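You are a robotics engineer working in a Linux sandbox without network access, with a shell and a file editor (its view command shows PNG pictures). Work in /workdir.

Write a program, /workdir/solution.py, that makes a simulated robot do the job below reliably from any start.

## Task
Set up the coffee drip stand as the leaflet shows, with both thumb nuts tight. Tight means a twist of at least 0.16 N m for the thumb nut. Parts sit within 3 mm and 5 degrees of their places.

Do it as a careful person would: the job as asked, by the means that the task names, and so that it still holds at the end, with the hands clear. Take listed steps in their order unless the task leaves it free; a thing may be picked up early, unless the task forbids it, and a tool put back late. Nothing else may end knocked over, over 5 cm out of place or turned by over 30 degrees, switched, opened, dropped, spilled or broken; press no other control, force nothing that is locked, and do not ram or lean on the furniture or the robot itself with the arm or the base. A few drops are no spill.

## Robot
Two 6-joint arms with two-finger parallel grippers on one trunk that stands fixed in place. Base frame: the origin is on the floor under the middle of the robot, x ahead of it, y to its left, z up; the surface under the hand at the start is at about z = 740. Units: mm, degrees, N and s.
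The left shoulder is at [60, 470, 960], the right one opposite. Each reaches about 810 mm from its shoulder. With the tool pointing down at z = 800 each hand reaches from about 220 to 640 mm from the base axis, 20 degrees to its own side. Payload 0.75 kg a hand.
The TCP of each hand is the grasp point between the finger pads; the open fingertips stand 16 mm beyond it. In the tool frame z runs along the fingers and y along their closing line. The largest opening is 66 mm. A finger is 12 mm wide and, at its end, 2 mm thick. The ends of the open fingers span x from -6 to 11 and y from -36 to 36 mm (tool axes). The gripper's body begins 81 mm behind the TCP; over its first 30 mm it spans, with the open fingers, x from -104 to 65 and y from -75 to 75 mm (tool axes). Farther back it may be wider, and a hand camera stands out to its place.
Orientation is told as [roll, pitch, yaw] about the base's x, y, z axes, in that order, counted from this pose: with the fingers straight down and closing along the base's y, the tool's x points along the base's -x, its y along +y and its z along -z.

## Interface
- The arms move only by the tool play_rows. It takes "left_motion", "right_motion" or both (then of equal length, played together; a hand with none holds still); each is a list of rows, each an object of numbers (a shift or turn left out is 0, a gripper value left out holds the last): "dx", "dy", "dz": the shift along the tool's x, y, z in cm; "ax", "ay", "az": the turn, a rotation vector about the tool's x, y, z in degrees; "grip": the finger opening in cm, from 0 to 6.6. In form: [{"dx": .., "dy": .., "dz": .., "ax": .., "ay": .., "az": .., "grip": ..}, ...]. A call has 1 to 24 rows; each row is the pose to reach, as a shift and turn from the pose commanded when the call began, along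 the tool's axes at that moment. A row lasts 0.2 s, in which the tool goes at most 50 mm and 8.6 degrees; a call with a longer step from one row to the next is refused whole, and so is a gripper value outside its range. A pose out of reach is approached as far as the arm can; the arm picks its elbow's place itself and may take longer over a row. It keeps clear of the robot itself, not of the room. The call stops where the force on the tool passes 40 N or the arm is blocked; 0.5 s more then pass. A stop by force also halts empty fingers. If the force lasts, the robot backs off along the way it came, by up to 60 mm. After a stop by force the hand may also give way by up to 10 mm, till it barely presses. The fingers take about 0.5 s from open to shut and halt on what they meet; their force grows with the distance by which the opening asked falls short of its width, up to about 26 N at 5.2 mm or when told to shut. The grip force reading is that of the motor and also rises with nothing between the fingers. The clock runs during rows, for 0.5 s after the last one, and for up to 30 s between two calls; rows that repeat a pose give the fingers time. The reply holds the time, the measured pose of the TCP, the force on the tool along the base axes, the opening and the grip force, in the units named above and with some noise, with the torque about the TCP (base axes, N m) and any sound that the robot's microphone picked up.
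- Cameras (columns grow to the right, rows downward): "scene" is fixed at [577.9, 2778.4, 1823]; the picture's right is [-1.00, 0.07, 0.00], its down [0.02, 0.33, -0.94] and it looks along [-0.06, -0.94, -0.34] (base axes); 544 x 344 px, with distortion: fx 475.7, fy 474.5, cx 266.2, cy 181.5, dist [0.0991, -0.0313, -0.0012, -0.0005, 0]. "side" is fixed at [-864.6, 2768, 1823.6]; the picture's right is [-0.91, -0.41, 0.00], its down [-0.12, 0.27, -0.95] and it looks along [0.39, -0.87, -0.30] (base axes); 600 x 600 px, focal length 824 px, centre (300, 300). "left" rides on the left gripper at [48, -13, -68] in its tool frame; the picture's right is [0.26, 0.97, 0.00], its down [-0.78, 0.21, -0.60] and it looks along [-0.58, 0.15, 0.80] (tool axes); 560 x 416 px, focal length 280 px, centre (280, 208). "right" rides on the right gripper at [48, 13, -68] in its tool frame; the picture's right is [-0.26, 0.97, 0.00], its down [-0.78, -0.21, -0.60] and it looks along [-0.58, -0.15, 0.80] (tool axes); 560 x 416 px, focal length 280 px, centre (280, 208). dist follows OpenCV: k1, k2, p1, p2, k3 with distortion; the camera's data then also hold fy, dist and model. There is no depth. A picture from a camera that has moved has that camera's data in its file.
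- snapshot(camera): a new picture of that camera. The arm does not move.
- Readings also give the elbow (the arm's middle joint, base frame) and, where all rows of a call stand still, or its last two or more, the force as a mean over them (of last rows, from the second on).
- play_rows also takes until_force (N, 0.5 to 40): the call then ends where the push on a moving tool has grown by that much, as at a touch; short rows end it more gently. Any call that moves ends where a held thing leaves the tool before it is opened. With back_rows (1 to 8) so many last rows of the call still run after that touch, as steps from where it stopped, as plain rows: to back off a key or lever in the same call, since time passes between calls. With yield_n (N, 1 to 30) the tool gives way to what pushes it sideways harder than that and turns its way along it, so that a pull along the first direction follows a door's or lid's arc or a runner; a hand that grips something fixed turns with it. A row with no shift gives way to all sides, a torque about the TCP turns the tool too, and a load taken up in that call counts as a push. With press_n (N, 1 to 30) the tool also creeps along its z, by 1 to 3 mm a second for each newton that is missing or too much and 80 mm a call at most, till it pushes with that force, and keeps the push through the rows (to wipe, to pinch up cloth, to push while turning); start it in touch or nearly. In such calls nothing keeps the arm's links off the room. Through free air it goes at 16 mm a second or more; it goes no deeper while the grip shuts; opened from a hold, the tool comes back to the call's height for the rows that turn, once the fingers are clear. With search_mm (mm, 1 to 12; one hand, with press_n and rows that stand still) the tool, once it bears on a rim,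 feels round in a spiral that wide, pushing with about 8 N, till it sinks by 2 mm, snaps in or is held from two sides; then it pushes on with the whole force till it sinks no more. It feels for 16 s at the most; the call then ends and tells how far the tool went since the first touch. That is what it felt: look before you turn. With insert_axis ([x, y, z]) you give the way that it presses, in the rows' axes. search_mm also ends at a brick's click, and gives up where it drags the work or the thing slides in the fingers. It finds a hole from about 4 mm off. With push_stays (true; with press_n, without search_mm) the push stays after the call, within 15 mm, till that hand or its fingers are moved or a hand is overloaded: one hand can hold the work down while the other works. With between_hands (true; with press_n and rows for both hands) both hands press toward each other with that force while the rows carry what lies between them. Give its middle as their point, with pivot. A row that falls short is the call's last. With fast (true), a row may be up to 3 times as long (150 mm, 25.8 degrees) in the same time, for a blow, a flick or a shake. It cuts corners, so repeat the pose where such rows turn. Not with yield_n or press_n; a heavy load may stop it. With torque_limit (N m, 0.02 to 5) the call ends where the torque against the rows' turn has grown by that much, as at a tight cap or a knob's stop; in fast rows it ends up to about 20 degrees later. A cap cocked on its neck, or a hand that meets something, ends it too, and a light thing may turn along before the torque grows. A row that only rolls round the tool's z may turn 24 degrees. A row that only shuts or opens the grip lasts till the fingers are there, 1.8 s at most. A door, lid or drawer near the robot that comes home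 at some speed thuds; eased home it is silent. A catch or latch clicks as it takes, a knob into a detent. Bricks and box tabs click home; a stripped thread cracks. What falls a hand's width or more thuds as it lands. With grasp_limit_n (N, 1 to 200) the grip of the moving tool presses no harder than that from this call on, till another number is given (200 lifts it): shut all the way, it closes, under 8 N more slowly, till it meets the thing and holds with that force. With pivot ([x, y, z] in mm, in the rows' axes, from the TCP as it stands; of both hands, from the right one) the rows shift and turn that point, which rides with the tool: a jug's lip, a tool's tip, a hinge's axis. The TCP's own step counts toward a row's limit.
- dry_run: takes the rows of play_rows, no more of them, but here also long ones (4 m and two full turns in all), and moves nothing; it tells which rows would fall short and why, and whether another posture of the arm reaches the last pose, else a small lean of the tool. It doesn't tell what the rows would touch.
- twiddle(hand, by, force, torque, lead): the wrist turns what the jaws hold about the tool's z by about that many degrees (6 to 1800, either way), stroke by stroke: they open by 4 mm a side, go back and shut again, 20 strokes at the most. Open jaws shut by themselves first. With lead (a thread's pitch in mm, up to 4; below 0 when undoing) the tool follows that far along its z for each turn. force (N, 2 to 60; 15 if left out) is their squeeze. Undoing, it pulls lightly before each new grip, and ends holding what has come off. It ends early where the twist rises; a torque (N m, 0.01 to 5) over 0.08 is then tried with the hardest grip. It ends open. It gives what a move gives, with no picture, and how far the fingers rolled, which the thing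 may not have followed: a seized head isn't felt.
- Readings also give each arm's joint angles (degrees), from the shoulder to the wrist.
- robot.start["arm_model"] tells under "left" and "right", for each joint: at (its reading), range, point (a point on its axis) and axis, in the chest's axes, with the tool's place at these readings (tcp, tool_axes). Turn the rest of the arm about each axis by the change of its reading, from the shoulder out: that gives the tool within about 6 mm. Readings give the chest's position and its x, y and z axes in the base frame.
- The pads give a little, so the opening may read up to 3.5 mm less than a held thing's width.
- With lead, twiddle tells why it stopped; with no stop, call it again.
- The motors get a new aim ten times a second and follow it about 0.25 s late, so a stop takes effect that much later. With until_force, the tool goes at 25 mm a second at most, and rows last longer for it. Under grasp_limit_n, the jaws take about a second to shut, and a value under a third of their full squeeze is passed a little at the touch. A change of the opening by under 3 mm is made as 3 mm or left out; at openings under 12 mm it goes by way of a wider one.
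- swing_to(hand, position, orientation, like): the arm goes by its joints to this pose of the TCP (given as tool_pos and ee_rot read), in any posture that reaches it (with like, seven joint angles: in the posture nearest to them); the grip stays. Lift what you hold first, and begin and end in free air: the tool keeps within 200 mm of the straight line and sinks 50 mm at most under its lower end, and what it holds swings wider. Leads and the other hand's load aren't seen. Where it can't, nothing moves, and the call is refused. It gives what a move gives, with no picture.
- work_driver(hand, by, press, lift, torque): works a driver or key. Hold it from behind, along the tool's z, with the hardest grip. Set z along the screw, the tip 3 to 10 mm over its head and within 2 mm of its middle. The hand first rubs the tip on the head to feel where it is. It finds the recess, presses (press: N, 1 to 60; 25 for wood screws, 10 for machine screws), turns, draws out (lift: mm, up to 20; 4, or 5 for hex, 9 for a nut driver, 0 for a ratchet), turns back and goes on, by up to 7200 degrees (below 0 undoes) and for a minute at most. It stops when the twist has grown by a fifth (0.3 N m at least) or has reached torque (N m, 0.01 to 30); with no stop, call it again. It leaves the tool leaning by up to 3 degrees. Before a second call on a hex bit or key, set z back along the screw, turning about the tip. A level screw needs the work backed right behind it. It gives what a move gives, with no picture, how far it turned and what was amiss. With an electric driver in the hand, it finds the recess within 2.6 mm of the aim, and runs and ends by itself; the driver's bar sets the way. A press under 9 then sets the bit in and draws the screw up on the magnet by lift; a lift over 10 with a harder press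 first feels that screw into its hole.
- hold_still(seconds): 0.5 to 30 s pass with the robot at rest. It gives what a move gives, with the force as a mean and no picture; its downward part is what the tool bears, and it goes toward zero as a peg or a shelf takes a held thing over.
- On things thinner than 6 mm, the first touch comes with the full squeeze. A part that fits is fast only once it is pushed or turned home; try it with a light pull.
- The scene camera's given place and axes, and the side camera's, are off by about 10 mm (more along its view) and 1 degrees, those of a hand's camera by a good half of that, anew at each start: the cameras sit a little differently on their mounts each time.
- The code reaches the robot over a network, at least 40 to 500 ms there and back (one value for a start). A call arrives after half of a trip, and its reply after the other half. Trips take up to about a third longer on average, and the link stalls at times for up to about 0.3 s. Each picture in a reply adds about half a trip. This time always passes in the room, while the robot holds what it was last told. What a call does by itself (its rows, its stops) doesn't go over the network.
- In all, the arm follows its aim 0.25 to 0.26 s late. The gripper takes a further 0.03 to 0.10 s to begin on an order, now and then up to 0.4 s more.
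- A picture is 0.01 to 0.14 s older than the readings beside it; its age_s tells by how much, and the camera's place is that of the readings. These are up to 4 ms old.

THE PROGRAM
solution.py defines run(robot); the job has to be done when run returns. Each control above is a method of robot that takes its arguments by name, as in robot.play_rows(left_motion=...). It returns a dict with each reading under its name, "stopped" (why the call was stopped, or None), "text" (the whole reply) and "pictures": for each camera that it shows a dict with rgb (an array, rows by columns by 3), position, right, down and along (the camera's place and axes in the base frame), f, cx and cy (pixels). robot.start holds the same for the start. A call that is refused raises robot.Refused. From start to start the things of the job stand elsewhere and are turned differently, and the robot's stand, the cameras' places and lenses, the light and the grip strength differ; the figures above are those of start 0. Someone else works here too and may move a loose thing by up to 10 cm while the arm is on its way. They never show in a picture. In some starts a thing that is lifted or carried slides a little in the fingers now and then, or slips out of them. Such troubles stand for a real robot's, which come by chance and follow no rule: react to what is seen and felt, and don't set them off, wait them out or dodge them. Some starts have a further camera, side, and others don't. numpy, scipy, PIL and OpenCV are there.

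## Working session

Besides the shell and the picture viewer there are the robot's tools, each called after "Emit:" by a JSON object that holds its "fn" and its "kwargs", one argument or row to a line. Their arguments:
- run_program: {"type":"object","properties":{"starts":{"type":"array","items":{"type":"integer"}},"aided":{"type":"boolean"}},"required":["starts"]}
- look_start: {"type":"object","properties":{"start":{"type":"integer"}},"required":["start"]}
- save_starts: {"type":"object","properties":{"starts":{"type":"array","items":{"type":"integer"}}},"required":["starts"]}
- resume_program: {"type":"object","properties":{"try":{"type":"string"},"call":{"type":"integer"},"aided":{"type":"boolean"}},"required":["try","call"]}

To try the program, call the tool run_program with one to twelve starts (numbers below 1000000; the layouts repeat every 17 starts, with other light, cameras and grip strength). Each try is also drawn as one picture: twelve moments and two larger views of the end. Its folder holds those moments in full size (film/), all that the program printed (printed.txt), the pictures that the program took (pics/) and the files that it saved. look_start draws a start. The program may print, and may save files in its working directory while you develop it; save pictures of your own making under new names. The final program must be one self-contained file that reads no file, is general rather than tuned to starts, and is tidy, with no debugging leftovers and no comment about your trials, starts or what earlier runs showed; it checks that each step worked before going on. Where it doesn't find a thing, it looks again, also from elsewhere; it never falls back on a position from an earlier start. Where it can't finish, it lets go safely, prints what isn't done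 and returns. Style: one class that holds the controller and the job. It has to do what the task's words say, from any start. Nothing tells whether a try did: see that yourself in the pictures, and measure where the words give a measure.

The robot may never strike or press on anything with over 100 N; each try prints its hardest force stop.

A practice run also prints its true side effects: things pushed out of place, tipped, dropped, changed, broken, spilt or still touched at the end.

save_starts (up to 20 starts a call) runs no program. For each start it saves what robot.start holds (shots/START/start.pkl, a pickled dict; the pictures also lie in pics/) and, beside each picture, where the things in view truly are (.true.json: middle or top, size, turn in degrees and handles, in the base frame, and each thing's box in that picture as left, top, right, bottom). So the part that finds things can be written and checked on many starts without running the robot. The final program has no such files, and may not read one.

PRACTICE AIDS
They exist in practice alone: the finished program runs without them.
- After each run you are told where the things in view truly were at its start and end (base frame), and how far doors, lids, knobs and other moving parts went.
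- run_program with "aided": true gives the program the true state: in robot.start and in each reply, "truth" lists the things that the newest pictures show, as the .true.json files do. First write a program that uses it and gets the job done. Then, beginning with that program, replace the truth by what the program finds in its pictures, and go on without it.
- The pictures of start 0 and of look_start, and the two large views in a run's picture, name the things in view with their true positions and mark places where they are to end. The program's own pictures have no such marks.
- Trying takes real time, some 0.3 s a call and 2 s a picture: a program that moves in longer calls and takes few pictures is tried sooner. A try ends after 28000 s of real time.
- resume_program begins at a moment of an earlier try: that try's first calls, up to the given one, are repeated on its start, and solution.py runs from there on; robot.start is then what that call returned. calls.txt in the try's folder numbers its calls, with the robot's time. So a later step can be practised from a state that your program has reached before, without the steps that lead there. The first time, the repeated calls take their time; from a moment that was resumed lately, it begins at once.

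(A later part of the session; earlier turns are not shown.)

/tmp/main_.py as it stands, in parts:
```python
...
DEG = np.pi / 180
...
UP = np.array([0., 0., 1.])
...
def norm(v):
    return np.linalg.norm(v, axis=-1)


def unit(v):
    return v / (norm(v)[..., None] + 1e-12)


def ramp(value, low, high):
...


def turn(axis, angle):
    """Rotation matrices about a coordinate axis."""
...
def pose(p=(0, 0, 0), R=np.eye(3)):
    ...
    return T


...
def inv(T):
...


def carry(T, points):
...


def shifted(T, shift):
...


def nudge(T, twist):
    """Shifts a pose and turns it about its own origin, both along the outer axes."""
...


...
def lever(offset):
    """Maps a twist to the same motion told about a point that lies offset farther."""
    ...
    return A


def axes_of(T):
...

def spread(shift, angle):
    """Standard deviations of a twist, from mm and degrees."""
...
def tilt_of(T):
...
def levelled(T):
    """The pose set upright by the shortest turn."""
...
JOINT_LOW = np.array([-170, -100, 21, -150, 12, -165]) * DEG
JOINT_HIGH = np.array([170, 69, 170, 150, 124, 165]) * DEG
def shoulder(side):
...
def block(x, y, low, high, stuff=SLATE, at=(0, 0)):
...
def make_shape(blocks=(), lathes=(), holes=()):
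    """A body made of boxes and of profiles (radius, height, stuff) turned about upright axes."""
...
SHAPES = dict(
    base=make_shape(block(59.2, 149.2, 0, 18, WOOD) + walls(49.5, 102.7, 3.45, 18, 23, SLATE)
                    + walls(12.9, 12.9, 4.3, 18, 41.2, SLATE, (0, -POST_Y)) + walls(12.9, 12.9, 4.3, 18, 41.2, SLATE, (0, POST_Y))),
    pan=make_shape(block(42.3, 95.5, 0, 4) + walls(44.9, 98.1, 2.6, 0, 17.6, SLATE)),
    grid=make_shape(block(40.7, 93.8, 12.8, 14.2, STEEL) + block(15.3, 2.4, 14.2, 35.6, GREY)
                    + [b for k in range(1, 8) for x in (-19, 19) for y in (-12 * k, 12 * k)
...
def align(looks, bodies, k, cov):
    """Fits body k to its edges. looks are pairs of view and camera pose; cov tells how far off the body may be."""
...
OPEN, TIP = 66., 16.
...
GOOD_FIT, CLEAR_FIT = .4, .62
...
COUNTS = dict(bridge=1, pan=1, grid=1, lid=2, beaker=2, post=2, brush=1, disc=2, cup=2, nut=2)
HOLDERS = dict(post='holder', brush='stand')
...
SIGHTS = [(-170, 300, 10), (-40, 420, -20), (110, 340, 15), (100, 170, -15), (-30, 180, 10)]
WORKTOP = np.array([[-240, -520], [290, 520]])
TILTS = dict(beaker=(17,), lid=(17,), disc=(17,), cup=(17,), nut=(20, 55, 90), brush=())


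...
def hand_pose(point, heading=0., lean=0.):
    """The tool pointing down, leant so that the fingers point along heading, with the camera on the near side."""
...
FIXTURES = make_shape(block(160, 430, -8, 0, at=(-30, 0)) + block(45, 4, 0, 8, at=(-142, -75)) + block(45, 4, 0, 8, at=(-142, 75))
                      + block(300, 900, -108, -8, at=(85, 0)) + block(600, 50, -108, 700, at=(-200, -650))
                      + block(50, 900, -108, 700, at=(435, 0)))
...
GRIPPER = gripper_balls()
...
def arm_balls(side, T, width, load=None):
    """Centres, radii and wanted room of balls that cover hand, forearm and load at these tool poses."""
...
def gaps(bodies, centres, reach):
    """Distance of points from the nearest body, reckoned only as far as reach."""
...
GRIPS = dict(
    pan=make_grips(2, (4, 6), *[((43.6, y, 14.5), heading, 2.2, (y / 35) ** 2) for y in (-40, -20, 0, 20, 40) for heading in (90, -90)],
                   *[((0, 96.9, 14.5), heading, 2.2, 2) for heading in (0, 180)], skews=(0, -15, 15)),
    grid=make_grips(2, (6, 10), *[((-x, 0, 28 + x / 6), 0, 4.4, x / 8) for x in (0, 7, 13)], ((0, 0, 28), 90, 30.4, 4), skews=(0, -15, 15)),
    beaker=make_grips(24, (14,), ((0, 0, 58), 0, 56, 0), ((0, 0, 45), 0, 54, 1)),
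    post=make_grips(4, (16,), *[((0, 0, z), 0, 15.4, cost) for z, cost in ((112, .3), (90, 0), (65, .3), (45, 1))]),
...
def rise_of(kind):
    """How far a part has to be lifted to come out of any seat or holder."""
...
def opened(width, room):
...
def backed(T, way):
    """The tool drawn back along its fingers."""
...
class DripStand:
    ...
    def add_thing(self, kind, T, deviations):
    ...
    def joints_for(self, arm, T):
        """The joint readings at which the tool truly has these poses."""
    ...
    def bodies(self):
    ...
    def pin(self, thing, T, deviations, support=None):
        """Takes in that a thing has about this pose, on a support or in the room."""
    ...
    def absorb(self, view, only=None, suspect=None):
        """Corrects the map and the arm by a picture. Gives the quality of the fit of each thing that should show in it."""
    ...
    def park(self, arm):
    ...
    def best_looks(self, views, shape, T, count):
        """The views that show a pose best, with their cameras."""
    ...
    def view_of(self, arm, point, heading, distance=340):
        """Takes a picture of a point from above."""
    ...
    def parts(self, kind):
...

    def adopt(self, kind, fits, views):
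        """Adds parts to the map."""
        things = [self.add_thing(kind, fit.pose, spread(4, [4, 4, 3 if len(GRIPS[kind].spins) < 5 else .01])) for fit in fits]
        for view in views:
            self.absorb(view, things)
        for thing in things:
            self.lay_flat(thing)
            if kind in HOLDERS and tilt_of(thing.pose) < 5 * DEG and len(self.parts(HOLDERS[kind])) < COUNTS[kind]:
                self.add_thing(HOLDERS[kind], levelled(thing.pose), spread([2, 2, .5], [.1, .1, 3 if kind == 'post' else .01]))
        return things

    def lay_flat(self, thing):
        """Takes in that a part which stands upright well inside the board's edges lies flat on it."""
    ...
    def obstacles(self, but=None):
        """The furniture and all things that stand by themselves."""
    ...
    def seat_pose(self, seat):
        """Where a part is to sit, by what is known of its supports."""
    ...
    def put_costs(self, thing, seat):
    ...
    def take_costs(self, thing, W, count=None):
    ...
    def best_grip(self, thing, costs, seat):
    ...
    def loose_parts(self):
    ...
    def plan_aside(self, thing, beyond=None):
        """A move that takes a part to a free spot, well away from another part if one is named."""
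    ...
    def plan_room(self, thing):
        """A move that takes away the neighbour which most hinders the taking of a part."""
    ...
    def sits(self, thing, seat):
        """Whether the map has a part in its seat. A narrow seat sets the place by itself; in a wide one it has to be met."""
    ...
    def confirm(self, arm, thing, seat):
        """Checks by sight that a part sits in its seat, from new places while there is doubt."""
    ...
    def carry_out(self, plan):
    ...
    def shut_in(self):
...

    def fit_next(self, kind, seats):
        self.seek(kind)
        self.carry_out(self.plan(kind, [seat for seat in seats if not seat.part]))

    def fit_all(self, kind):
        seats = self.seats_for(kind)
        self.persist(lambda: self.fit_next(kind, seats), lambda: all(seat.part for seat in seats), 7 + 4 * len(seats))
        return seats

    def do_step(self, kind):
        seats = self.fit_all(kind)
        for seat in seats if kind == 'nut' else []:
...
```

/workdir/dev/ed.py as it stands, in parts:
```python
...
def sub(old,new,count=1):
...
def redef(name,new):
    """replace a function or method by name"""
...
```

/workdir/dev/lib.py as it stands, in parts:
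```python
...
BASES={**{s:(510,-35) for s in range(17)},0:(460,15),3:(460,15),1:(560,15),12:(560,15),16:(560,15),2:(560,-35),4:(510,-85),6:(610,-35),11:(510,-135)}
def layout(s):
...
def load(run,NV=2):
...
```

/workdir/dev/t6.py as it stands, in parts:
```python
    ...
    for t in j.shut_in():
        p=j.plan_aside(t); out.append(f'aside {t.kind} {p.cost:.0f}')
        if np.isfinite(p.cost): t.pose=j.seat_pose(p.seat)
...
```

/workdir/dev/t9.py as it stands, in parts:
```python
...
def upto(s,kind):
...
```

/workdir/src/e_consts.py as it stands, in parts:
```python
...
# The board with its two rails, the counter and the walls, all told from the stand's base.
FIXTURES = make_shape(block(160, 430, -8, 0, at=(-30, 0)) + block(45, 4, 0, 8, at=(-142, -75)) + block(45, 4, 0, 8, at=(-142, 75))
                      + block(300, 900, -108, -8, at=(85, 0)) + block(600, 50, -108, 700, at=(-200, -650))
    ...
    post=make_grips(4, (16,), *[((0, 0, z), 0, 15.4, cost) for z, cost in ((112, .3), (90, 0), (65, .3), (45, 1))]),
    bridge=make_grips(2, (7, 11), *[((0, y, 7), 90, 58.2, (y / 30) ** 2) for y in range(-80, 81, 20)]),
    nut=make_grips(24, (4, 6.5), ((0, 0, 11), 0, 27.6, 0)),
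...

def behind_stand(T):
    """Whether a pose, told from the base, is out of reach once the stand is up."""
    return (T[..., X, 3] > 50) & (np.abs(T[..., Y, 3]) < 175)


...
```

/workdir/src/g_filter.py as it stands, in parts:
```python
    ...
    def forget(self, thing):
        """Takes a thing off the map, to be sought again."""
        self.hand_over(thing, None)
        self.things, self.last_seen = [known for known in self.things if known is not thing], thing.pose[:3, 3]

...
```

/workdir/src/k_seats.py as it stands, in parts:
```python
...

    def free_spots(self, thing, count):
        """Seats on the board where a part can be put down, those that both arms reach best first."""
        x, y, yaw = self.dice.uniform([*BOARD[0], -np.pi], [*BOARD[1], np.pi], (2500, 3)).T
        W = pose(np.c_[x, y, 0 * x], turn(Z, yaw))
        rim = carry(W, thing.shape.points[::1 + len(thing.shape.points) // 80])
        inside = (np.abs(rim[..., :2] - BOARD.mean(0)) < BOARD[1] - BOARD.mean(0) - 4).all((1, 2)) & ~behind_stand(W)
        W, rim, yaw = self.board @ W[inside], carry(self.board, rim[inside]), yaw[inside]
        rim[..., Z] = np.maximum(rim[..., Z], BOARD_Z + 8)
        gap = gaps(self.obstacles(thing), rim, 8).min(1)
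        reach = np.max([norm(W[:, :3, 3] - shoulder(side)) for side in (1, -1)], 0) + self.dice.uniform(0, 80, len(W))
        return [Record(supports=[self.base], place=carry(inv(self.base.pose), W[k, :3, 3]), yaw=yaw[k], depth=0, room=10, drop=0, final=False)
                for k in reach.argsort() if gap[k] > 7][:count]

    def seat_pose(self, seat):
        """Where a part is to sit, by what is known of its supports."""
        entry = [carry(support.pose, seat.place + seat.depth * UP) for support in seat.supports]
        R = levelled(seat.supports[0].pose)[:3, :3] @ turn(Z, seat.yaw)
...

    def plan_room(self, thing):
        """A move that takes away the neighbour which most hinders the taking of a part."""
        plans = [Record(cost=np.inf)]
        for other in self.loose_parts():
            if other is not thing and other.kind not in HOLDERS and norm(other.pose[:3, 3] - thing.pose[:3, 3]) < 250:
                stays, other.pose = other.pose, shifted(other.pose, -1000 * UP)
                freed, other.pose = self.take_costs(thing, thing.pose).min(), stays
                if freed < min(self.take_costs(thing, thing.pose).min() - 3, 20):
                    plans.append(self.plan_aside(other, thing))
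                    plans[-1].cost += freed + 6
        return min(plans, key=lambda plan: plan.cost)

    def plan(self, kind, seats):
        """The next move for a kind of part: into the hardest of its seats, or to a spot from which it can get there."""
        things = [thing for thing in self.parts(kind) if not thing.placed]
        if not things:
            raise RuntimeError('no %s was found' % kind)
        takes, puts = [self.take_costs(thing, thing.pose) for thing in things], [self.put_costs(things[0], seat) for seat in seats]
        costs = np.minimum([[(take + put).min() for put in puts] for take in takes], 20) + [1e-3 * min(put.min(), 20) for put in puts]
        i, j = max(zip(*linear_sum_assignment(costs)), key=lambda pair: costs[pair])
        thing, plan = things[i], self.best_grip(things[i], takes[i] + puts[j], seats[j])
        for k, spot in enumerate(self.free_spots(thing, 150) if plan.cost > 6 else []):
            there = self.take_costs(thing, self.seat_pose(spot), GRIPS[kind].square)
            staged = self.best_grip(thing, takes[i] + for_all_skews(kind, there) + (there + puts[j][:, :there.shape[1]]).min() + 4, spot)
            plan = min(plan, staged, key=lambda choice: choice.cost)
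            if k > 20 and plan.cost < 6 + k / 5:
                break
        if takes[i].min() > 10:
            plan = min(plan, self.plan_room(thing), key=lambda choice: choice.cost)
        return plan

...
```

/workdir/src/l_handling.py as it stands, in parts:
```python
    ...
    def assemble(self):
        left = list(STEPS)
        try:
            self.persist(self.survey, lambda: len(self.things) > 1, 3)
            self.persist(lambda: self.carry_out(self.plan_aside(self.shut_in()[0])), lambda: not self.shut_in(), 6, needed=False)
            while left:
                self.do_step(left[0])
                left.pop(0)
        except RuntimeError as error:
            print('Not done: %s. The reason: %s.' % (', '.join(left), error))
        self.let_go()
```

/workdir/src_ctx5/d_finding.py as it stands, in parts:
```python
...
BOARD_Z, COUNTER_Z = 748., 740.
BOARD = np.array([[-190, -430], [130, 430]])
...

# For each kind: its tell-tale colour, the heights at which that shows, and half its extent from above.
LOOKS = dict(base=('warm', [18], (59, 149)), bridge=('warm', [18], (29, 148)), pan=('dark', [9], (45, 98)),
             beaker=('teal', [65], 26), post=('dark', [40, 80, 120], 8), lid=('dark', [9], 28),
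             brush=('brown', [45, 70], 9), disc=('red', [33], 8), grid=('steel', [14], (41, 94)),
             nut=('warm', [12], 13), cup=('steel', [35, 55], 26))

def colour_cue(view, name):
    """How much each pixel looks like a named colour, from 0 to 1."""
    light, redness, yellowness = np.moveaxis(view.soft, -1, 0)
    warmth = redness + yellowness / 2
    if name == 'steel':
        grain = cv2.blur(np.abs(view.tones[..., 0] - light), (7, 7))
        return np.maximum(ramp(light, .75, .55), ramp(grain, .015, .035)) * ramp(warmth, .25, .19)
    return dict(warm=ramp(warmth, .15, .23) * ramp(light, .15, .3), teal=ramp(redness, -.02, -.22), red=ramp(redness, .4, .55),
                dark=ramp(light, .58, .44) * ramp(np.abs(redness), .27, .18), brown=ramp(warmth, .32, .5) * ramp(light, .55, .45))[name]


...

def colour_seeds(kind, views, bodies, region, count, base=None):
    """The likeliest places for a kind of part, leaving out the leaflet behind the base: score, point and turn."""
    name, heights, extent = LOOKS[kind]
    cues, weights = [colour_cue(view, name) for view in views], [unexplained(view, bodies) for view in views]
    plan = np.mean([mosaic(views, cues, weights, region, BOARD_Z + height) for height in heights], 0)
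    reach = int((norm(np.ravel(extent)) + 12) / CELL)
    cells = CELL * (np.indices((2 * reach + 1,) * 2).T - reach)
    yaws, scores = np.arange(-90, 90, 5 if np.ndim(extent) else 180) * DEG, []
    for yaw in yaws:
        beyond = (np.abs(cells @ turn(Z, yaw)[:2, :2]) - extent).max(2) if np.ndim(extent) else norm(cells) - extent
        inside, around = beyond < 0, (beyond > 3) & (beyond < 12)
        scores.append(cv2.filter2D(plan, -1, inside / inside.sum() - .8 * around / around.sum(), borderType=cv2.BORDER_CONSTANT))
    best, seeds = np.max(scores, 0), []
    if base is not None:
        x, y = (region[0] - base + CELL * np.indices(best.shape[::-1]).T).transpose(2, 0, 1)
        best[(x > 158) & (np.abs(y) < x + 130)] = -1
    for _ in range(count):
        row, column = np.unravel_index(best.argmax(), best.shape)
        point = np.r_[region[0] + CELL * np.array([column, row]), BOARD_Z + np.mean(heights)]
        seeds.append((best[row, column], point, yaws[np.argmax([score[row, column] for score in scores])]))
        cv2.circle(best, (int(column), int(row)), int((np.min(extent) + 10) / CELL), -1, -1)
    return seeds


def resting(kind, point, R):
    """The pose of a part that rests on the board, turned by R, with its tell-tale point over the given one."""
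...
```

```bash
cd /workdir && cat > dev/t10.py <<'EOF'
import sys; ARGS=sys.argv[1:]; sys.argv=sys.argv[:1]
exec(open('/workdir/dev/t9.py').read())
def reason(j,arm,t,W,grip,w,room):
    best=[]
    for sp in GRIPS[t.kind].spins:
        T=W@sp@grip; qs=[j.joints_for(arm,at) for at in (T,shifted(T,rise_of(t.kind)*UP),backed(T,50))]
        bad=[f'q{k}={q[k]/DEG:.0f}@{n}' for n,q in enumerate(qs) for k in range(6) if not JOINT_LOW[k]<q[k]<JOINT_HIGH[k]]
        if bad: best.append((100+len(bad),bad[0])); continue
        hit=(9,)
        for way in(0,12,25,50):
            c,r,wa=arm_balls(arm.side,backed(T,way)[None],opened(w,room)[None])
            for nm,b in [('fix',(FIXTURES,j.board))]+[(x.kind,(x.shape,x.pose if x is not t else W)) for x in j.things]:
                g=(gaps([b],c,r+wa)-r)[0]; k=(g/wa).argmin(); hit=min(hit,((g/wa)[k],nm,k,g[k]))
        best.append((-hit[0],f'{hit[1]}#{hit[2]}:{hit[3]:.0f}(q1={qs[0][1]/DEG:.0f},q2={qs[1][2]/DEG:.0f})'))
    return min(best)[1]
def probe(s,kind,a,point,heading,w,depth,leans,skew=0):
    j,seats=upto(s,kind); t=j.parts(kind)[0]; print(s,kind,j.arms[a].name,point,heading,skew)
    for l in leans:
        g=lambda k:hand_pose(point,(heading+k)*DEG,l*DEG)@pose([-.5,0,depth-TIP])
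        print('   ',l,'take',reason(j,j.arms[a],t,t.pose,g(skew),np.array(w),7),' put',reason(j,j.arms[a],t,j.seat_pose(seats[0]),g(0),np.array(w),3.5))
exec(ARGS[0])
EOF
python3 dev/t10.py "
for y in(-60,-80,-95): probe(6,'bridge',1,(0,y,7),90,58.2,7,(30,38,45,52,60))
probe(6,'pan',0,(0,96.9,14.5),0,2.2,4,(0,15,30,45,60))
probe(6,'pan',0,(0,96.9,14.5),180,2.2,4,(0,15,30,45,60))
probe(6,'pan',0,(-43.6,40,14.5),-90,2.2,4,(15,22,30,38,45,60))
probe(6,'pan',0,(-43.6,40,14.5),-90,2.2,4,(22,30,38,45,60),15)
probe(6,'pan',0,(-43.6,70,14.5),-90,2.2,4,(22,30,38,45,60),15)
print([(t.kind,t.pose[:2,3].round()) for t in fake(6).things])
"; python3 -c "
exec(open('/workdir/dev/lib.py').read()); print(len(GRIPPER)); print(np.c_[np.arange(len(GRIPPER)),GRIPPER][40:])"
```

```text
6 bridge right (0, -60, 7) 90 0
    30 take base#38:10(q1=45,q2=83)  put q2=11@0
    38 take base#38:10(q1=45,q2=87)  put q2=11@0
    45 take disc#47:9(q1=46,q2=90)  put q2=11@1
    52 take disc#47:-5(q1=48,q2=92)  put bridge#46:1(q1=60,q2=29)
    60 take disc#47:-16(q1=50,q2=94)  put bridge#46:-4(q1=59,q2=38)
6 bridge right (0, -80, 7) 90 0
    30 take fix#4:-0(q1=43,q2=87)  put q2=11@0
    38 take fix#4:-1(q1=44,q2=90)  put q2=18@0
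    45 take disc#47:-5(q1=45,q2=93)  put base#38:10(q1=59,q2=26)
    52 take disc#47:-16(q1=47,q2=95)  put base#38:10(q1=57,q2=36)
    60 take disc#47:-20(q1=49,q2=96)  put base#38:10(q1=57,q2=43)
6 bridge right (0, -95, 7) 90 0
    30 take base#38:10(q1=42,q2=89)  put q2=11@0
    38 take disc#47:1(q1=43,q2=93)  put q2=11@1
    45 take disc#47:-11(q1=44,q2=95)  put base#38:10(q1=57,q2=32)
    52 take disc#47:-20(q1=46,q2=97)  put base#38:10(q1=56,q2=40)
    60 take disc#47:-21(q1=49,q2=98)  put base#38:10(q1=56,q2=46)
6 pan left (0, 96.9, 14.5) 0 0
    0 take q1=77@0  put q1=76@0
    15 take post#47:-22(q1=61,q2=45)  put q1=77@0
    30 take post#47:-26(q1=52,q2=69)  put q1=73@0
    45 take q4=11@0  put base#29:4(q1=63,q2=50)
    60 take post#47:-29(q1=50,q2=92)  put bridge#46:-1(q1=63,q2=60)
6 pan left (0, 96.9, 14.5) 180 0
    0 take q1=78@0  put q1=76@0
    15 take q1=78@0  put q1=77@0
    30 take q1=75@0  put q1=78@0
    45 take beaker#47:-22(q1=63,q2=52)  put q1=81@0
    60 take beaker#39:-17(q1=63,q2=64)  put q1=85@0
6 pan left (-43.6, 40, 14.5) -90 0
    15 take post#52:-3(q1=65,q2=36)  put q1=77@0
    22 take post#52:-18(q1=64,q2=40)  put q1=77@0
    30 take post#52:-23(q1=64,q2=43)  put q1=78@0
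    38 take post#42:-23(q1=65,q2=45)  put q1=80@0
    45 take post#44:-23(q1=67,q2=45)  put q1=72@0
    60 take q1=73@0  put q1=71@0
6 pan left (-43.6, 40, 14.5) -90 15
    22 take post#46:-20(q1=58,q2=53)  put q1=77@0
    30 take post#53:-24(q1=57,q2=58)  put q1=78@0
    38 take post#53:-26(q1=57,q2=62)  put q1=80@0
    45 take post#49:-26(q1=58,q2=65)  put q1=72@0
    60 take post#56:-27(q1=62,q2=67)  put q1=71@0
6 pan left (-43.6, 70, 14.5) -90 15
    22 take post#44:-22(q1=57,q2=55)  put q1=77@0
    30 take post#40:-25(q1=56,q2=60)  put q1=74@0
    38 take post#40:-21(q1=56,q2=63)  put beaker#47:9(q1=67,q2=37)
    45 take post#38:-25(q1=57,q2=65)  put beaker#47:-6(q1=66,q2=44)
    60 take post#38:-24(q1=62,q2=66)  put beaker#47:-19(q1=67,q2=52)
[('base', array([610., -35.])), ('beaker', array([443., 394.])), ('beaker', array([574., 195.])), ('bridge', array([468., -35.])), ('brush', array([ 470., -410.])), ('stand', array([ 470., -410.])), ('cup', array([ 580., -333.])), ('cup', array([ 580., -245.])), ('disc', array([ 451., -235.])), ('disc', array([ 463., -473.])), ('grid', array([ 746., -361.])), ('lid', array([456., 260.])), ('lid', array([ 490., -325.])), ('nut', array([419., 148.])), ('nut', array([501., 152.])), ('pan', array([682., 255.])), ('post', array([530., 365.])), ('holder', array([530., 365.])), ('post', array([595., 365.])), ('holder', array([595., 365.]))]
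62
[[  40.      0.55  -23.06  -37.     17.71   10.33   -1.  ]
 [  41.      0.55   23.06  -37.     17.71   10.33    1.  ]
 [  42.     -6.79  -28.89  -56.     21.62   13.5    -1.  ]
 [  43.     -6.79   28.89  -56.     21.62   13.5     1.  ]
 [  44.      0.45  -28.89  -56.     21.62   13.5    -1.  ]
 [  45.      0.45   28.89  -56.     21.62   13.5     1.  ]
 [  46.     48.    -13.    -86.     22.     14.      0.  ]
 [  47.     48.     13.    -86.     22.     14.      0.  ]
 [  48.    -18.    -52.   -104.     24.     14.      0.  ]
 [  49.    -18.    -18.   -104.     24.     14.      0.  ]
 [  50.    -18.     18.   -104.     24.     14.      0.  ]
 [  51.    -18.     52.   -104.     24.     14.      0.  ]
 [  52.     10.    -52.   -104.     24.     14.      0.  ]
 [  53.     10.    -18.   -104.     24.     14.      0.  ]
 [  54.     10.     18.   -104.     24.     14.      0.  ]
 [  55.     10.     52.   -104.     24.     14.      0.  ]
 [  56.    -76.    -14.   -120.     34.     16.      0.  ]
 [  57.    -76.     14.   -120.     34.     16.      0.  ]
 [  58.    -48.    -14.   -132.     34.     16.      0.  ]
 [  59.    -48.     14.   -132.     34.     16.      0.  ]
 [  60.      0.      0.   -150.     40.     18.      0.  ]
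 [  61.      0.      0.   -195.     40.     18.      0.  ]]
```

```bash
cd /workdir && python3 dev/show.py 017_start41 99 103 121 125 -raw -k 2 -n 2 -c 60,0,500,330
```

```text
(no output)
```

View /workdir/v/a.png

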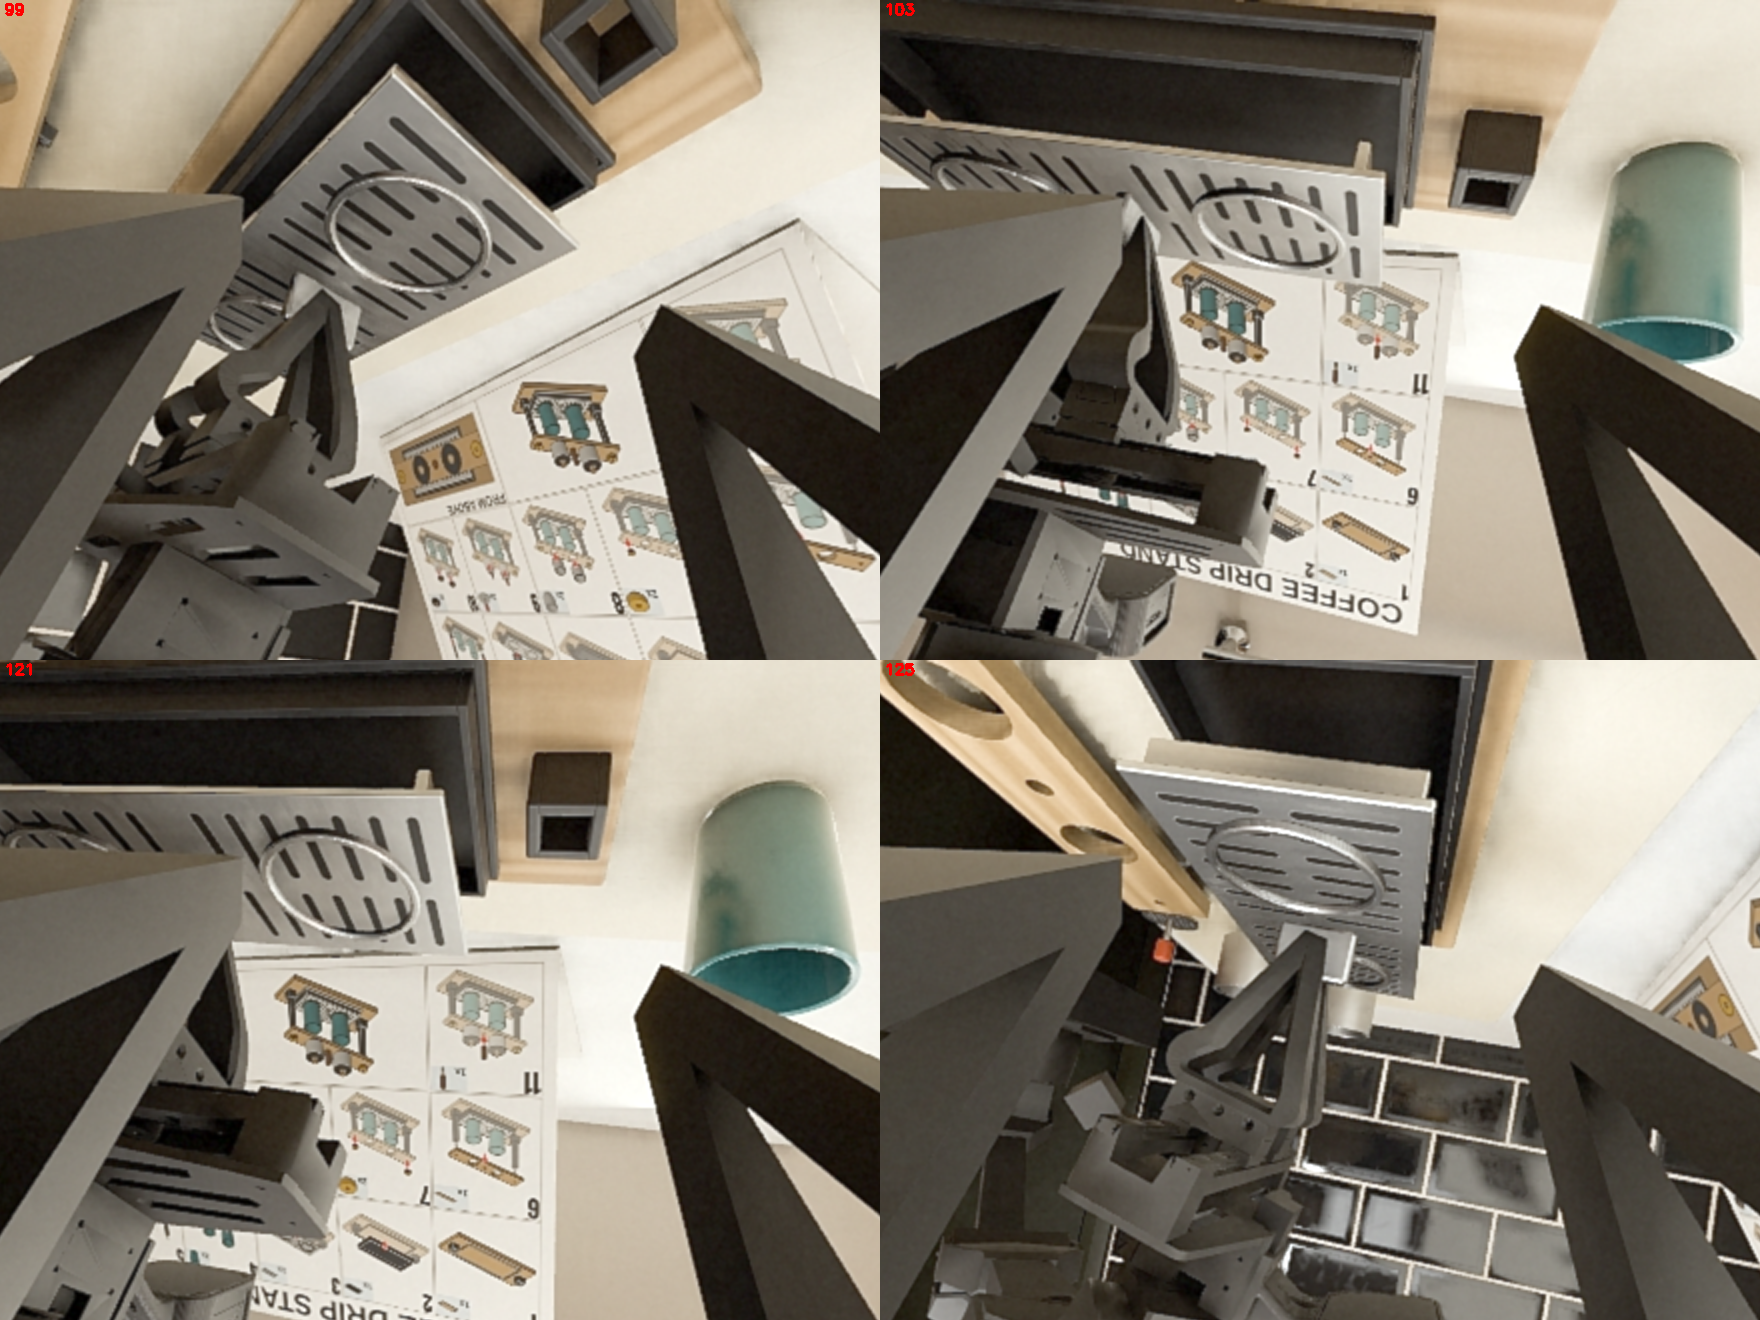

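```bash
cd /workdir && cat > /tmp/e4.py <<'EOF'
exec(open('/workdir/dev/ed.py').read())
sub("for y in range(-80, 81, 20)]),","for y in (*range(-80, 81, 20), -95, 95)]),")
redef('free_spots','''
    def free_spots(self, thing, count):
        """Where a part can be put down, the spots that both arms reach best first. The bridge serves as a shelf for long parts."""
        if thing.kind == 'bridge':
            return [make_spot(self.base, RAILS)]
        shelf = [make_spot(bridge, [0, y, 12]) for bridge in self.parts('bridge') for y in (0, -45, 45) if thing.shape.radius > 90]
        x, y, yaw = self.dice.uniform([*BOARD[0], -np.pi], [*BOARD[1], np.pi], (2500, 3)).T
        W = pose(np.c_[x, y, 0 * x], turn(Z, yaw))
        rim = carry(W, thing.shape.points[::1 + len(thing.shape.points) // 80])
        inside = (np.abs(rim[..., :2] - BOARD.mean(0)) < BOARD[1] - BOARD.mean(0) - 4).all((1, 2)) & ~behind_stand(W)
        W, rim, yaw = self.board @ W[inside], carry(self.board, rim[inside]), yaw[inside]
        rim[..., Z] = np.maximum(rim[..., Z], BOARD_Z + 8)
        gap = gaps(self.obstacles(thing), rim, 25).min(1)
        reach = np.max([norm(W[:, :3, 3] - shoulder(side)) for side in (1, -1)], 0) + self.dice.uniform(0, 80, len(W)) - 2 * gap
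        return shelf + [make_spot(self.base, carry(inv(self.base.pose), W[k, :3, 3]), yaw[k]) for k in reach.argsort() if gap[k] > 7][:count]
''')
sub("""def behind_stand(T):""","""def make_spot(support, place, yaw=0):
    \"\"\"A seat on which a part is only put down for a while.\"\"\"
    return Record(supports=[support], place=np.array(place), yaw=yaw, depth=0, room=10, drop=0, final=False)


def behind_stand(T):""")
sub("""FIXTURES = make_shape(block(160, 430, -8, 0, at=(-30, 0)) + block(45, 4, 0, 8, at=(-142, -75)) + block(45, 4, 0, 8, at=(-142, 75))""",
"""RAILS = [-142, 0, 8]
FIXTURES = make_shape(block(160, 430, -8, 0, at=(-30, 0)) + [b for y in (-75, 75) for b in block(45, 4, 0, RAILS[Z], at=(RAILS[X], y))]""")
redef('plan_aside','''
    def plans_aside(self, thing):
        """Moves that take a part to a free spot, the easiest first."""
        take = self.take_costs(thing, thing.pose)
        plans = [self.best_grip(thing, take + self.put_costs(thing, spot), spot) for spot in self.free_spots(thing, 75)[::3]]
        return sorted(plans, key=lambda plan: plan.cost)

    def cost_with(self, thing, seat, other, T):
        """The cost of taking a part straight to its seat if another part stood at T."""
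        stays, other.pose = other.pose, T
        cost, other.pose = (self.take_costs(thing, thing.pose) + self.put_costs(thing, seat)).min(), stays
        return cost
''')
redef('plan_room','''
    def plans_for_room(self, thing, seat, worth):
        """Moves that clear a neighbour out of a part's way, if the part's own move then costs less than worth."""
        for other in self.loose_parts():
            movable = other is not thing and other.kind not in HOLDERS and other.shape.radius < 90
            if movable and self.cost_with(thing, seat, other, shifted(other.pose, -1000 * UP)) < worth:
                for plan in self.plans_aside(other)[:8]:
                    plan.cost += 4 + self.cost_with(thing, seat, other, self.seat_pose(plan.seat))
                    yield plan
''')
sub("""        if takes[i].min() > 10:
            plan = min(plan, self.plan_room(thing), key=lambda choice: choice.cost)
""","""        if plan.cost > 12:
            plan = min([plan, *self.plans_for_room(thing, seats[j], min(plan.cost - 5, 30))], key=lambda choice: choice.cost)
""")
sub("self.carry_out(self.plan_aside(self.shut_in()[0]))","self.carry_out(self.plans_aside(self.shut_in()[0])[0])")
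sub("""        self.things, self.last_seen = [known for known in self.things if known is not thing], thing.pose[:3, 3]""","""        self.things, self.last_seen = [known for known in self.things if known is not thing], thing.pose""")
EOF
python3 /tmp/e4.py && sed -i 's/p=j.plan_aside(t)/p=j.plans_aside(t)[0]/' dev/t6.py && (OMP_NUM_THREADS=1 python3 dev/t6.py 6 23 40 18 35 19 > /tmp/o1 2>&1 &  OMP_NUM_THREADS=1 python3 dev/t6.py 12 29 16 21 28 26 > /tmp/o2 2>&1; wait); cat /tmp/o1 /tmp/o2
```

```text
6 35s panL12/15~> panR2/38 gridR8/45~ beakL6/0> beakR2/45 beakL1/45 postL6/22> postL1/38 postR1/38 discR17/8> bridR13/45 nutL4/8> nutL1/30 nutR0/22 [r120/38] [l90/45] cupR2/52 cupR1/38 discR6/52 discR5/38 lidL3/45 lidR2/38 brusR6/60
23 38s panL12/15~> panR2/38 gridR8/45~ beakL6/0> beakR2/45 beakL1/45 postL6/22> postR1/38 postL1/38 discR17/8> bridR13/45 nutL4/0> nutL1/30 nutR0/22 [r120/38] [l90/45] cupR2/52 cupR1/38 discR6/52 discR5/38 lidL3/45 lidR2/38 brusR6/60
40 40s panL12/15~> panR2/38 gridR7/45~ beakL6/0> beakR2/45 beakL1/45 postL6/22> postR1/30 postL1/38 discR17/8> bridR13/45 nutL4/0> nutL1/30 nutR0/22 [r120/38] [l90/45] cupR2/52 cupR1/38 discR6/52 discR5/38 lidL3/45 lidR2/38 brusR6/60
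18 36s aside nut 1 panL1/22 gridR6/8> gridL1/45 beakL1/38 beakL0/22 postL4/8> postR0/22 postL0/15 bridL6/38 nutL0/22 nutR0/22 [l120/30] [r120/38] cupR2/52 cupR1/30 discR6/0> discR3/30 discL2/30 lidL5/22 lidR2/30 brusR6/60
35 36s aside nut 1 panL1/22 gridR6/8> gridL1/45 beakL1/38 beakL0/22 postL4/8> postR0/22 postL0/15 bridL5/38 nutL1/22 nutR0/22 [l120/30] [r120/38] cupR2/52 cupR1/30 discR6/0> discR3/30 discL2/30 lidL3/30 lidR2/30 brusR6/60
19 12s panL5/8> panR0/15 gridR1/30 beakL3/52 beakL1/30 postL5/8> postR1/38 postL0/22 bridR2/38 nutR3/45 nutL1/22 [l105/30] [r120/22] cupR1/45 cupR0/22 discR4/45 discR4/30 lidL2/38 lidR2/22 brusR3/38
12 22s aside nut 11 panL2/30 gridR5/52 beakL1/38 beakL0/22 postL5/8> postR1/30 postL0/15 bridL5/38 nutL1/30 nutR1/30 [l120/30] [r120/38] cupR5/52 cupR1/30 discL4/45 discR3/30 lidR2/30 lidL1/30 brusR6/60
29 22s aside nut 11 panL2/30 gridR5/52 beakL1/38 beakL0/22 postL5/8> postR1/30 postL0/15 bridL5/38 nutL1/30 nutR1/30 [l120/30] [r120/38] cupR5/52 cupR1/30 discL4/45 discR3/30 lidR2/30 lidL1/30 brusR6/60
16 27s panL3/15 gridR6/22> gridL1/45 beakL1/38 beakL0/22 postL5/15> postR0/22 postL0/15 bridL5/38 nutL6/60 nutL0/15 [l120/30] [r120/38] cupR2/52 cupR1/30 discR3/30 !!discno disc  lidR2/38 lidL2/30 brusR6/60
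21 28s panL6/22> panR0/0 gridR0/8 beakR2/45 beakL1/30 postL4/0> postL0/22 postR0/15 bridR0/15 nutL12/68> nutL0/22 nutR0/15 [r150/0] [l120/38] cupR1/30 cupR0/8 discR2/30 discR0/8 lidL2/38 lidR0/8 brusR0/15
28 23s aside nut 1 panL5/15> panR0/0 gridR4/22~ beakL1/45 beakR1/38 postL4/8> postL1/38 postR0/8 bridR0/8 nutR1/30 nutR0/8 [r150/0] [r90/38] cupR0/15 cupR0/15 discR0/15 discR0/15 lidL3/45 lidR0/8 brusR0/8
26 20s panL6/22~ gridR0/22 beakL1/45 beakL0/22 postL4/8> postL0/8 postR0/0 bridR1/30 nutL4/8> nutL0/15 nutR0/8 [l135/30] [r150/8] cupR1/30 cupR0/15 discR4/30 discR0/15 lidL2/30 lidR0/15 brusR1/30
```

```bash
cd /workdir && cat dev/t3.py && cat > /tmp/e5.py <<'EOF'
exec(open('/workdir/dev/ed.py').read())
s=open('/workdir/src/d_finding.py').read()
a=s.index("# For each kind: its tell-tale colour"); b=s.index("def colour_cue")
s=s[:a]+'''
def make_guise(colour, heights, extent, tilts=(0,), key=None, angles=(8, 8, .01)):
    """How a part may show: its tell-tale colour, the heights and half the extent of that from above, the part's tilts,
    how far up its axis the colour lies, and by how many degrees a guess may be off about its own axes."""
    return Record(colour=colour, heights=heights, extent=extent, tilts=tilts, key=key or np.mean(heights), angles=np.array(angles))


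# The tilts at which parts come to rest, and each kind as it shows standing and fallen over.
RESTS = dict(beaker=(85.7, 180), cup=(90, 180), disc=(115.8, 180), lid=(139.9, 180), nut=(42.4, 90, 180), brush=(90,), post=(90,))
GUISES = dict(
    base=[make_guise('warm', [18], (59, 149), angles=(2, 2, 3))],
    bridge=[make_guise('warm', [18], (29, 148), angles=(2, 2, 3))],
    pan=[make_guise('dark', [9], (45, 98), angles=(2, 2, 3))],
    grid=[make_guise('steel', [14], (41, 94), angles=(2, 2, 3))],
    nut=[make_guise('warm', [12], 13, (0, 20, 60, *RESTS['nut']), 9)],
    beaker=[make_guise('teal', [65], 26, (0, 17)), make_guise('teal', [40], 28, RESTS['beaker'], 45)],
    cup=[make_guise('steel', [35, 55], 26, (0, 17)), make_guise('steel', [40], 26, RESTS['cup'], 35)],
    disc=[make_guise('red', [33], 8, (0, 17)), make_guise('red', [9], 8, RESTS['disc'], 30)],
    lid=[make_guise('dark', [9], 28, (0, 17)), make_guise('dark', [20], 25, RESTS['lid'], 5)],
    post=[make_guise('dark', [40, 80, 120], 8, angles=(2, 2, 25)), make_guise('dark', [10], (65, 8), RESTS['post'], 65, (3, 3, 3))],
    brush=[make_guise('brown', [45, 70], 9, angles=(2, 2, .01)), make_guise('brown', [11], (24, 9), RESTS['brush'], 54)])


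'''+s[b:]
open('/workdir/src/d_finding.py','w').write(s)
sub("""def colour_seeds(kind, views, bodies, region, count, base=None):
    \"\"\"The likeliest places for a kind of part, leaving out the leaflet behind the base: score, point and turn.\"\"\"
    name, heights, extent = LOOKS[kind]
    cues, weights = [colour_cue(view, name) for view in views]""","""def colour_seeds(guise, views, bodies, region, count, base=None):
    \"\"\"The likeliest places for a part in some guise, leaving out the leaflet behind the base: score, point and turn.\"\"\"
    heights, extent = guise.heights, guise.extent
    cues, weights = [colour_cue(view, guise.colour) for view in views]""")
redef('resting','''
def guesses(shape, guise, tilt, point, yaw, floor):
    """Poses of a part that rests on a floor at some tilt, with its tell-tale colour over a point."""
    headings = [0] if tilt % 180 == 0 else [0, 180] if np.ndim(guise.extent) else range(0, 360, 45 if tilt < 80 else 30)
    R = turn(Z, yaw + np.array(headings) * DEG) @ turn(Y, tilt * DEG)
    T = pose(point - guise.key * R[..., Z], R)
    return shifted(T, np.outer(floor - carry(T, shape.points)[..., Z].min(1), UP))


def beyond_board(point):
    """How far a point, told from the stand's base, lies outside the board's edges."""
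    return (np.abs(point[..., :2] - BOARD.mean(0)) - (BOARD[1] - BOARD.mean(0))).max(-1)
''')
sub("TILTS = dict(beaker=(17,), lid=(17,), disc=(17,), cup=(17,), nut=(20, 55, 90), brush=())\n","")
sub("""inside = (np.abs(rim[..., :2] - BOARD.mean(0)) < BOARD[1] - BOARD.mean(0) - 4).all((1, 2)) & ~behind_stand(W)""","""inside = (beyond_board(rim).max(1) < -4) & ~behind_stand(W)""")
redef('fit_at','''
    def fit_guess(self, shape, guise, views, others, T):
        """Fits a part from a rough guess of its pose, first widely and then finely."""
        looks = self.best_looks(views, shape, T, 1 if shape.radius > 90 else 3)
        for deviations in (spread([4, 4, 3], guise.angles), spread(1.5, np.minimum(guise.angles / 2, 4))):
            about = lever(-guise.key * T[:3, Z]) @ axes_of(T) * deviations
            fit = align(looks, others + [(shape, T)], len(others), about @ about.T)
            T, fit.quality = fit.pose, fit.quality * (fit.count > 15)
            if fit.quality < .15:
                break
        return fit

    def fit_at(self, shape, guise, views, others, point, yaw):
        """The best fit of a part near a point, trying one tilt after another."""
        best, outside = None, beyond_board(carry(inv(self.board), point)) if self.base else 0
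        for tilt in guise.tilts:
            for T in guesses(shape, guise, tilt, point, yaw, BOARD_Z - (BOARD_Z - COUNTER_Z) * ramp(outside, 0, 30)):
                fit = self.fit_guess(shape, guise, views, others, T)
                best = fit if best is None or fit.quality > best.quality + .02 else best
            if best.quality > (.8 if shape.radius < 20 else CLEAR_FIT):
                break
        return best
''')
redef('find','''
    def find(self, kind, views, region, count=1, hints=()):
        """Poses of parts of a kind that the views show and the map lacks, best first. Hints are poses to try first."""
        shape, known, found = SHAPES[kind], self.bodies(), []
        fits = [self.fit_guess(shape, GUISES[kind][0], views, known, T) for T in hints]

        def clear():
            return [(shape, fit.pose) for fit in fits if fit.quality > CLEAR_FIT]

        for guise in GUISES[kind]:
            seeds = colour_seeds(guise, views, known + clear(), region, count + 3, self.board[:2, 3] if self.base else None)
            for score, point, yaw in seeds:
                if score > .1 and len(clear()) < count:
                    fits.append(self.fit_at(shape, guise, views, known + clear(), point, yaw))
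        for fit in sorted(fits, key=lambda fit: -fit.quality):
            taken = [other.pose for other in found + self.parts(kind)]
            if fit.quality > GOOD_FIT and all(norm((fit.pose - T)[:3] @ [*shape.middle, 1]) > 1.4 * shape.high[X] for T in taken):
                found.append(fit)
        return found[:count]
''')
redef('seek','''
    def seek(self, kind, hints):
        """Looks for the parts of a kind that the map lacks: where one was last, then all over the counter."""
        places = [carry(self.board, np.array([x, y * side, 0])) for side in (1, -1) for x, y, _ in SIGHTS]
        if self.last_seen is not None:
            near, hints = np.r_[self.last_seen[:2, 3], BOARD_Z], [self.last_seen, *hints]
            places = [near + [x, 0, 0] for x in (0, -60)] + sorted(places, key=lambda place: norm(place - near))
        views, self.last_seen = [], None
        for place in places:
            missing = COUNTS[kind] - len(self.parts(kind))
            if missing:
                arm = self.arms[int(place[Y] < 0)]
                self.park(self.other(arm))
                x, y, _ = place - shoulder(arm.side)
                views.append(self.view_of(arm, place, np.arctan2(y, x) / DEG + self.dice.uniform(-30, 30), 300))
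                self.absorb(views[-1])
                fits = self.find(kind, views, self.board[:2, 3] + WORKTOP, missing, hints) if len(views) > 1 else []
                self.adopt(kind, [fit for fit in fits if fit.quality > CLEAR_FIT - .035 * len(views)], views)
''')
redef('adopt','''
    def adopt(self, kind, fits, views):
        """Adds parts to the map."""
        things = [self.add_thing(kind, fit.pose, spread(4, 4)) for fit in fits]
        for view in views:
            self.absorb(view, things)
        for thing in things:
            self.bed(thing)
            if kind in HOLDERS and tilt_of(thing.pose) < 5 * DEG and len(self.parts(HOLDERS[kind])) < COUNTS[kind]:
                self.add_thing(HOLDERS[kind], levelled(thing.pose), spread([2, 2, .5], [.1, .1, 3 if kind == 'post' else .01]))
        return things
''')
redef('lay_flat','''
    def bed(self, thing):
        """Takes in that a part on the board, away from its edges, lies in one of its ways of resting."""
        tilt, hinge = tilt_of(thing.pose), unit(np.cross(UP, thing.pose[:3, Z]))
        miss = min((rest * DEG - tilt for rest in (0, *RESTS.get(thing.kind, ()))), key=abs)
        middle = pose(carry(thing.pose, thing.shape.middle))
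        T = nudge(middle, np.r_[0, 0, 0, miss * hinge]) @ inv(middle) @ thing.pose
        height = carry(T, thing.shape.points)[:, Z].min() - BOARD_Z - RAILS[Z] * (thing.kind == 'bridge')
        inside = beyond_board(carry(inv(self.board), middle[:3, 3])) < -6
        if inside and abs(height) < 6 and abs(miss) < np.clip(320 / thing.shape.radius, 5, 20) * DEG:
            self.pin(thing, shifted(T, -height * UP), spread([1e3, 1e3, .3], [.4, .4, 1e3]), self.base)
''')
redef('fit_next','''
    def fit_next(self, kind, seats):
        """Brings a part nearer to a free seat, or only checks it if it seems to sit there already."""
        seats = [seat for seat in seats if not seat.part]
        self.seek(kind, [self.seat_pose(seat) for seat in seats])
        for thing in self.parts(kind):
            for seat in seats:
                if not thing.placed and self.sits(thing, seat):
                    return self.confirm(self.arms[int(thing.pose[Y, 3] < 0)], thing, seat)
        self.carry_out(self.plan(kind, seats))
''')
EOF
python3 /tmp/e5.py && grep -n "LOOKS\|TILTS\|resting(\|lay_flat" src/*.py dev/t3.py dev/lib.py
```

```text
exec(open('/workdir/dev/lib.py').read())
def centre(t): return carry(t.pose,UP*t.shape.high[2]/2)
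ims=[]
for s in [int(a) for a in sys.argv[1:]] or (21,22,23,28,29,31,33,17):
    j,V=load(f'008_start{s}'); t0=time.time()
    for v in V: j.absorb(v)
    f=j.find('base',V[:1],np.array([[330,-330],[760,280]]))
    b=j.add_thing('base',pose([*f[0].pose[:2,3],748],turn(Z,0)),spread([12,12,.1],[.02,.02,1.5])); out=[f'base q{f[0].quality:.2f}']
    for v in V: j.absorb(v)
    for kind,n in COUNTS.items():
        t1=time.time(); F=j.find(kind,V,b.pose[:2,3]+np.array([[-240,-520],[290,520]]),n)
        new=[j.add_thing(kind,f.pose,spread(2,[3,3,2 if kind in('pan','grid','bridge','post') else .01])) for f in F]
        for t,f in zip(new,F): t.q=f.quality
        if len(F)<n: out.append(f'MISSING {kind}')
        for v in V: j.absorb(v,new)
    for v in V: j.absorb(v)
    W=pose([*BASES[s%17],748])@inv(b.pose); L=layout(s)
    for t in j.things[1:]:
        c=carry(W,centre(t)); g=min((l for l in L if l['kind']==t.kind),key=lambda l:norm(l['centre']-c)); e=c-g['centre']; dt=tilt_of(t.pose)/DEG-g['tilt']
        out.append(f"{t.kind}:{t.q:.2f}"+(f"[{e.round(1)} t{tilt_of(t.pose)/DEG:.0f}/{g['tilt']}]" if norm(e)>2.2 or abs(dt)>4 else ''))
    print(s,f'{time.time()-t0:.0f}s',delta(b.pose,pose([*BASES[s%17],748]))/spread(1,1),*out)
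    ims+=[overlay(j,v)[:260] for v in(V[2],V[4],V[9],V[11])]
sheet(ims[:8],2)
```

```bash
cd /workdir && cat > dev/t3.py <<'EOF'
exec(open('/workdir/dev/lib.py').read())
def centre(t): return carry(t.pose,UP*t.shape.high[2]/2)
for s in [int(a) for a in sys.argv[1:]] or (21,22,23,28,29,31,33,17):
    j,V=load(f'008_start{s}'); t0=time.time()
    for v in V: j.absorb(v)
    f=j.find('base',V[:1],np.array([[330,-330],[760,280]]))
    b=j.base=j.add_thing('base',pose([*f[0].pose[:2,3],748],turn(Z,0)),spread([12,12,.1],[.02,.02,1.5])); out=[f'base q{f[0].quality:.2f}']
    for v in V: j.absorb(v)
    j.board=b.pose
    for kind,n in COUNTS.items():
        t1=time.time(); F=j.find(kind,V,b.pose[:2,3]+WORKTOP,n)
        for t,f in zip(j.adopt(kind,F,V),F): t.q=f.quality
        if len(F)<n: out.append(f'MISSING {kind}')
    W=pose([*BASES[s%17],748])@inv(b.pose); L=layout(s)
    for t in j.things[1:]:
        if t.kind not in COUNTS: continue
        c=carry(W,centre(t)); g=min((l for l in L if l['kind']==t.kind),key=lambda l:norm(l['centre']-c)); e=c-g['centre']; dt=tilt_of(t.pose)/DEG-g['tilt']
        out.append(f"{t.kind[:3]}:{t.q:.2f}"+(f"[{e.round(1)} t{tilt_of(t.pose)/DEG:.0f}/{g['tilt']}]" if norm(e)>2.5 or abs(dt)>4 else ''))
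    print(s,f'{time.time()-t0:.0f}s',*out)
EOF
export OMP_NUM_THREADS=1; (python3 dev/t3.py 21 22 23 28 > /tmp/o1 2>&1 &  python3 dev/t3.py 29 31 33 17 > /tmp/o2 2>&1; wait); cat /tmp/o1 /tmp/o2
```

```text
21 22s base q0.81 bri:0.69 pan:0.90 gri:0.80 lid:0.76 lid:0.74 bea:0.68 bea:0.63 pos:0.66 pos:0.58 bru:0.59 dis:0.79 dis:0.77 cup:0.57 cup:0.57 nut:0.86 nut:0.75[[ 0.  -0.8  3.5] t90/90]
22 19s base q0.83 bri:0.60 pan:0.94 gri:0.75 lid:0.84 lid:0.78 bea:0.69[[ 0.1  2.5 -0.4] t1/0] bea:0.67 pos:0.57 pos:0.52 bru:0.65 dis:0.83 dis:0.79 cup:0.56 cup:0.44 nut:0.78[[ 0.5  0.5 -0.5] t16/11] nut:0.76
23 20s base q0.76 bri:0.71 pan:0.97 gri:0.79 lid:0.92 lid:0.79 bea:0.78 bea:0.76 pos:0.66 pos:0.62 bru:0.65 dis:0.81 dis:0.79[[ 0.1 -1.9 -1.8] t14/15] cup:0.64 cup:0.58 nut:0.86 nut:0.76
28 33s base q0.76 bri:0.50 pan:0.94 gri:0.68[[-0.8 -1.1  2.1] t2/3] lid:0.80 lid:0.57[[19.9 -6.9 -0.1] t0/0] bea:0.67 bea:0.56 pos:0.60 pos:0.57 bru:0.64 dis:0.73 dis:0.59 cup:0.49 cup:0.49 nut:0.82 nut:0.77
29 29s base q0.73 MISSING nut bri:0.70 pan:0.86 gri:0.78 lid:0.84 lid:0.69 bea:0.57 bea:0.55 pos:0.62 pos:0.57 bru:0.60 dis:0.79 dis:0.70 cup:0.59 cup:0.55 nut:0.79
31 20s base q0.82 bri:0.58 pan:0.94 gri:0.70 lid:0.86 lid:0.66 bea:0.73 bea:0.65 pos:0.61 pos:0.59 bru:0.54 dis:0.76 dis:0.75 cup:0.48 cup:0.45 nut:0.82 nut:0.70
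33 29s base q0.68 bri:0.67 pan:0.90 gri:0.76 lid:0.87 lid:0.71 bea:0.59 bea:0.55 pos:0.60 pos:0.57 bru:0.62 dis:0.79 dis:0.78[[  86.8 -233.8   -1.2] t0/0] cup:0.63 cup:0.58 nut:0.72 nut:0.66
17 15s base q0.91 bri:0.69 pan:0.96 gri:0.74 lid:0.85 lid:0.78 bea:0.70 bea:0.63 pos:0.63[[ 1.6 -0.   6.4] t0/0] pos:0.61[[ 2.1  4.4 -0. ] t1/0] bru:0.61 dis:0.79 dis:0.70 cup:0.64 cup:0.60 nut:0.84 nut:0.84
```

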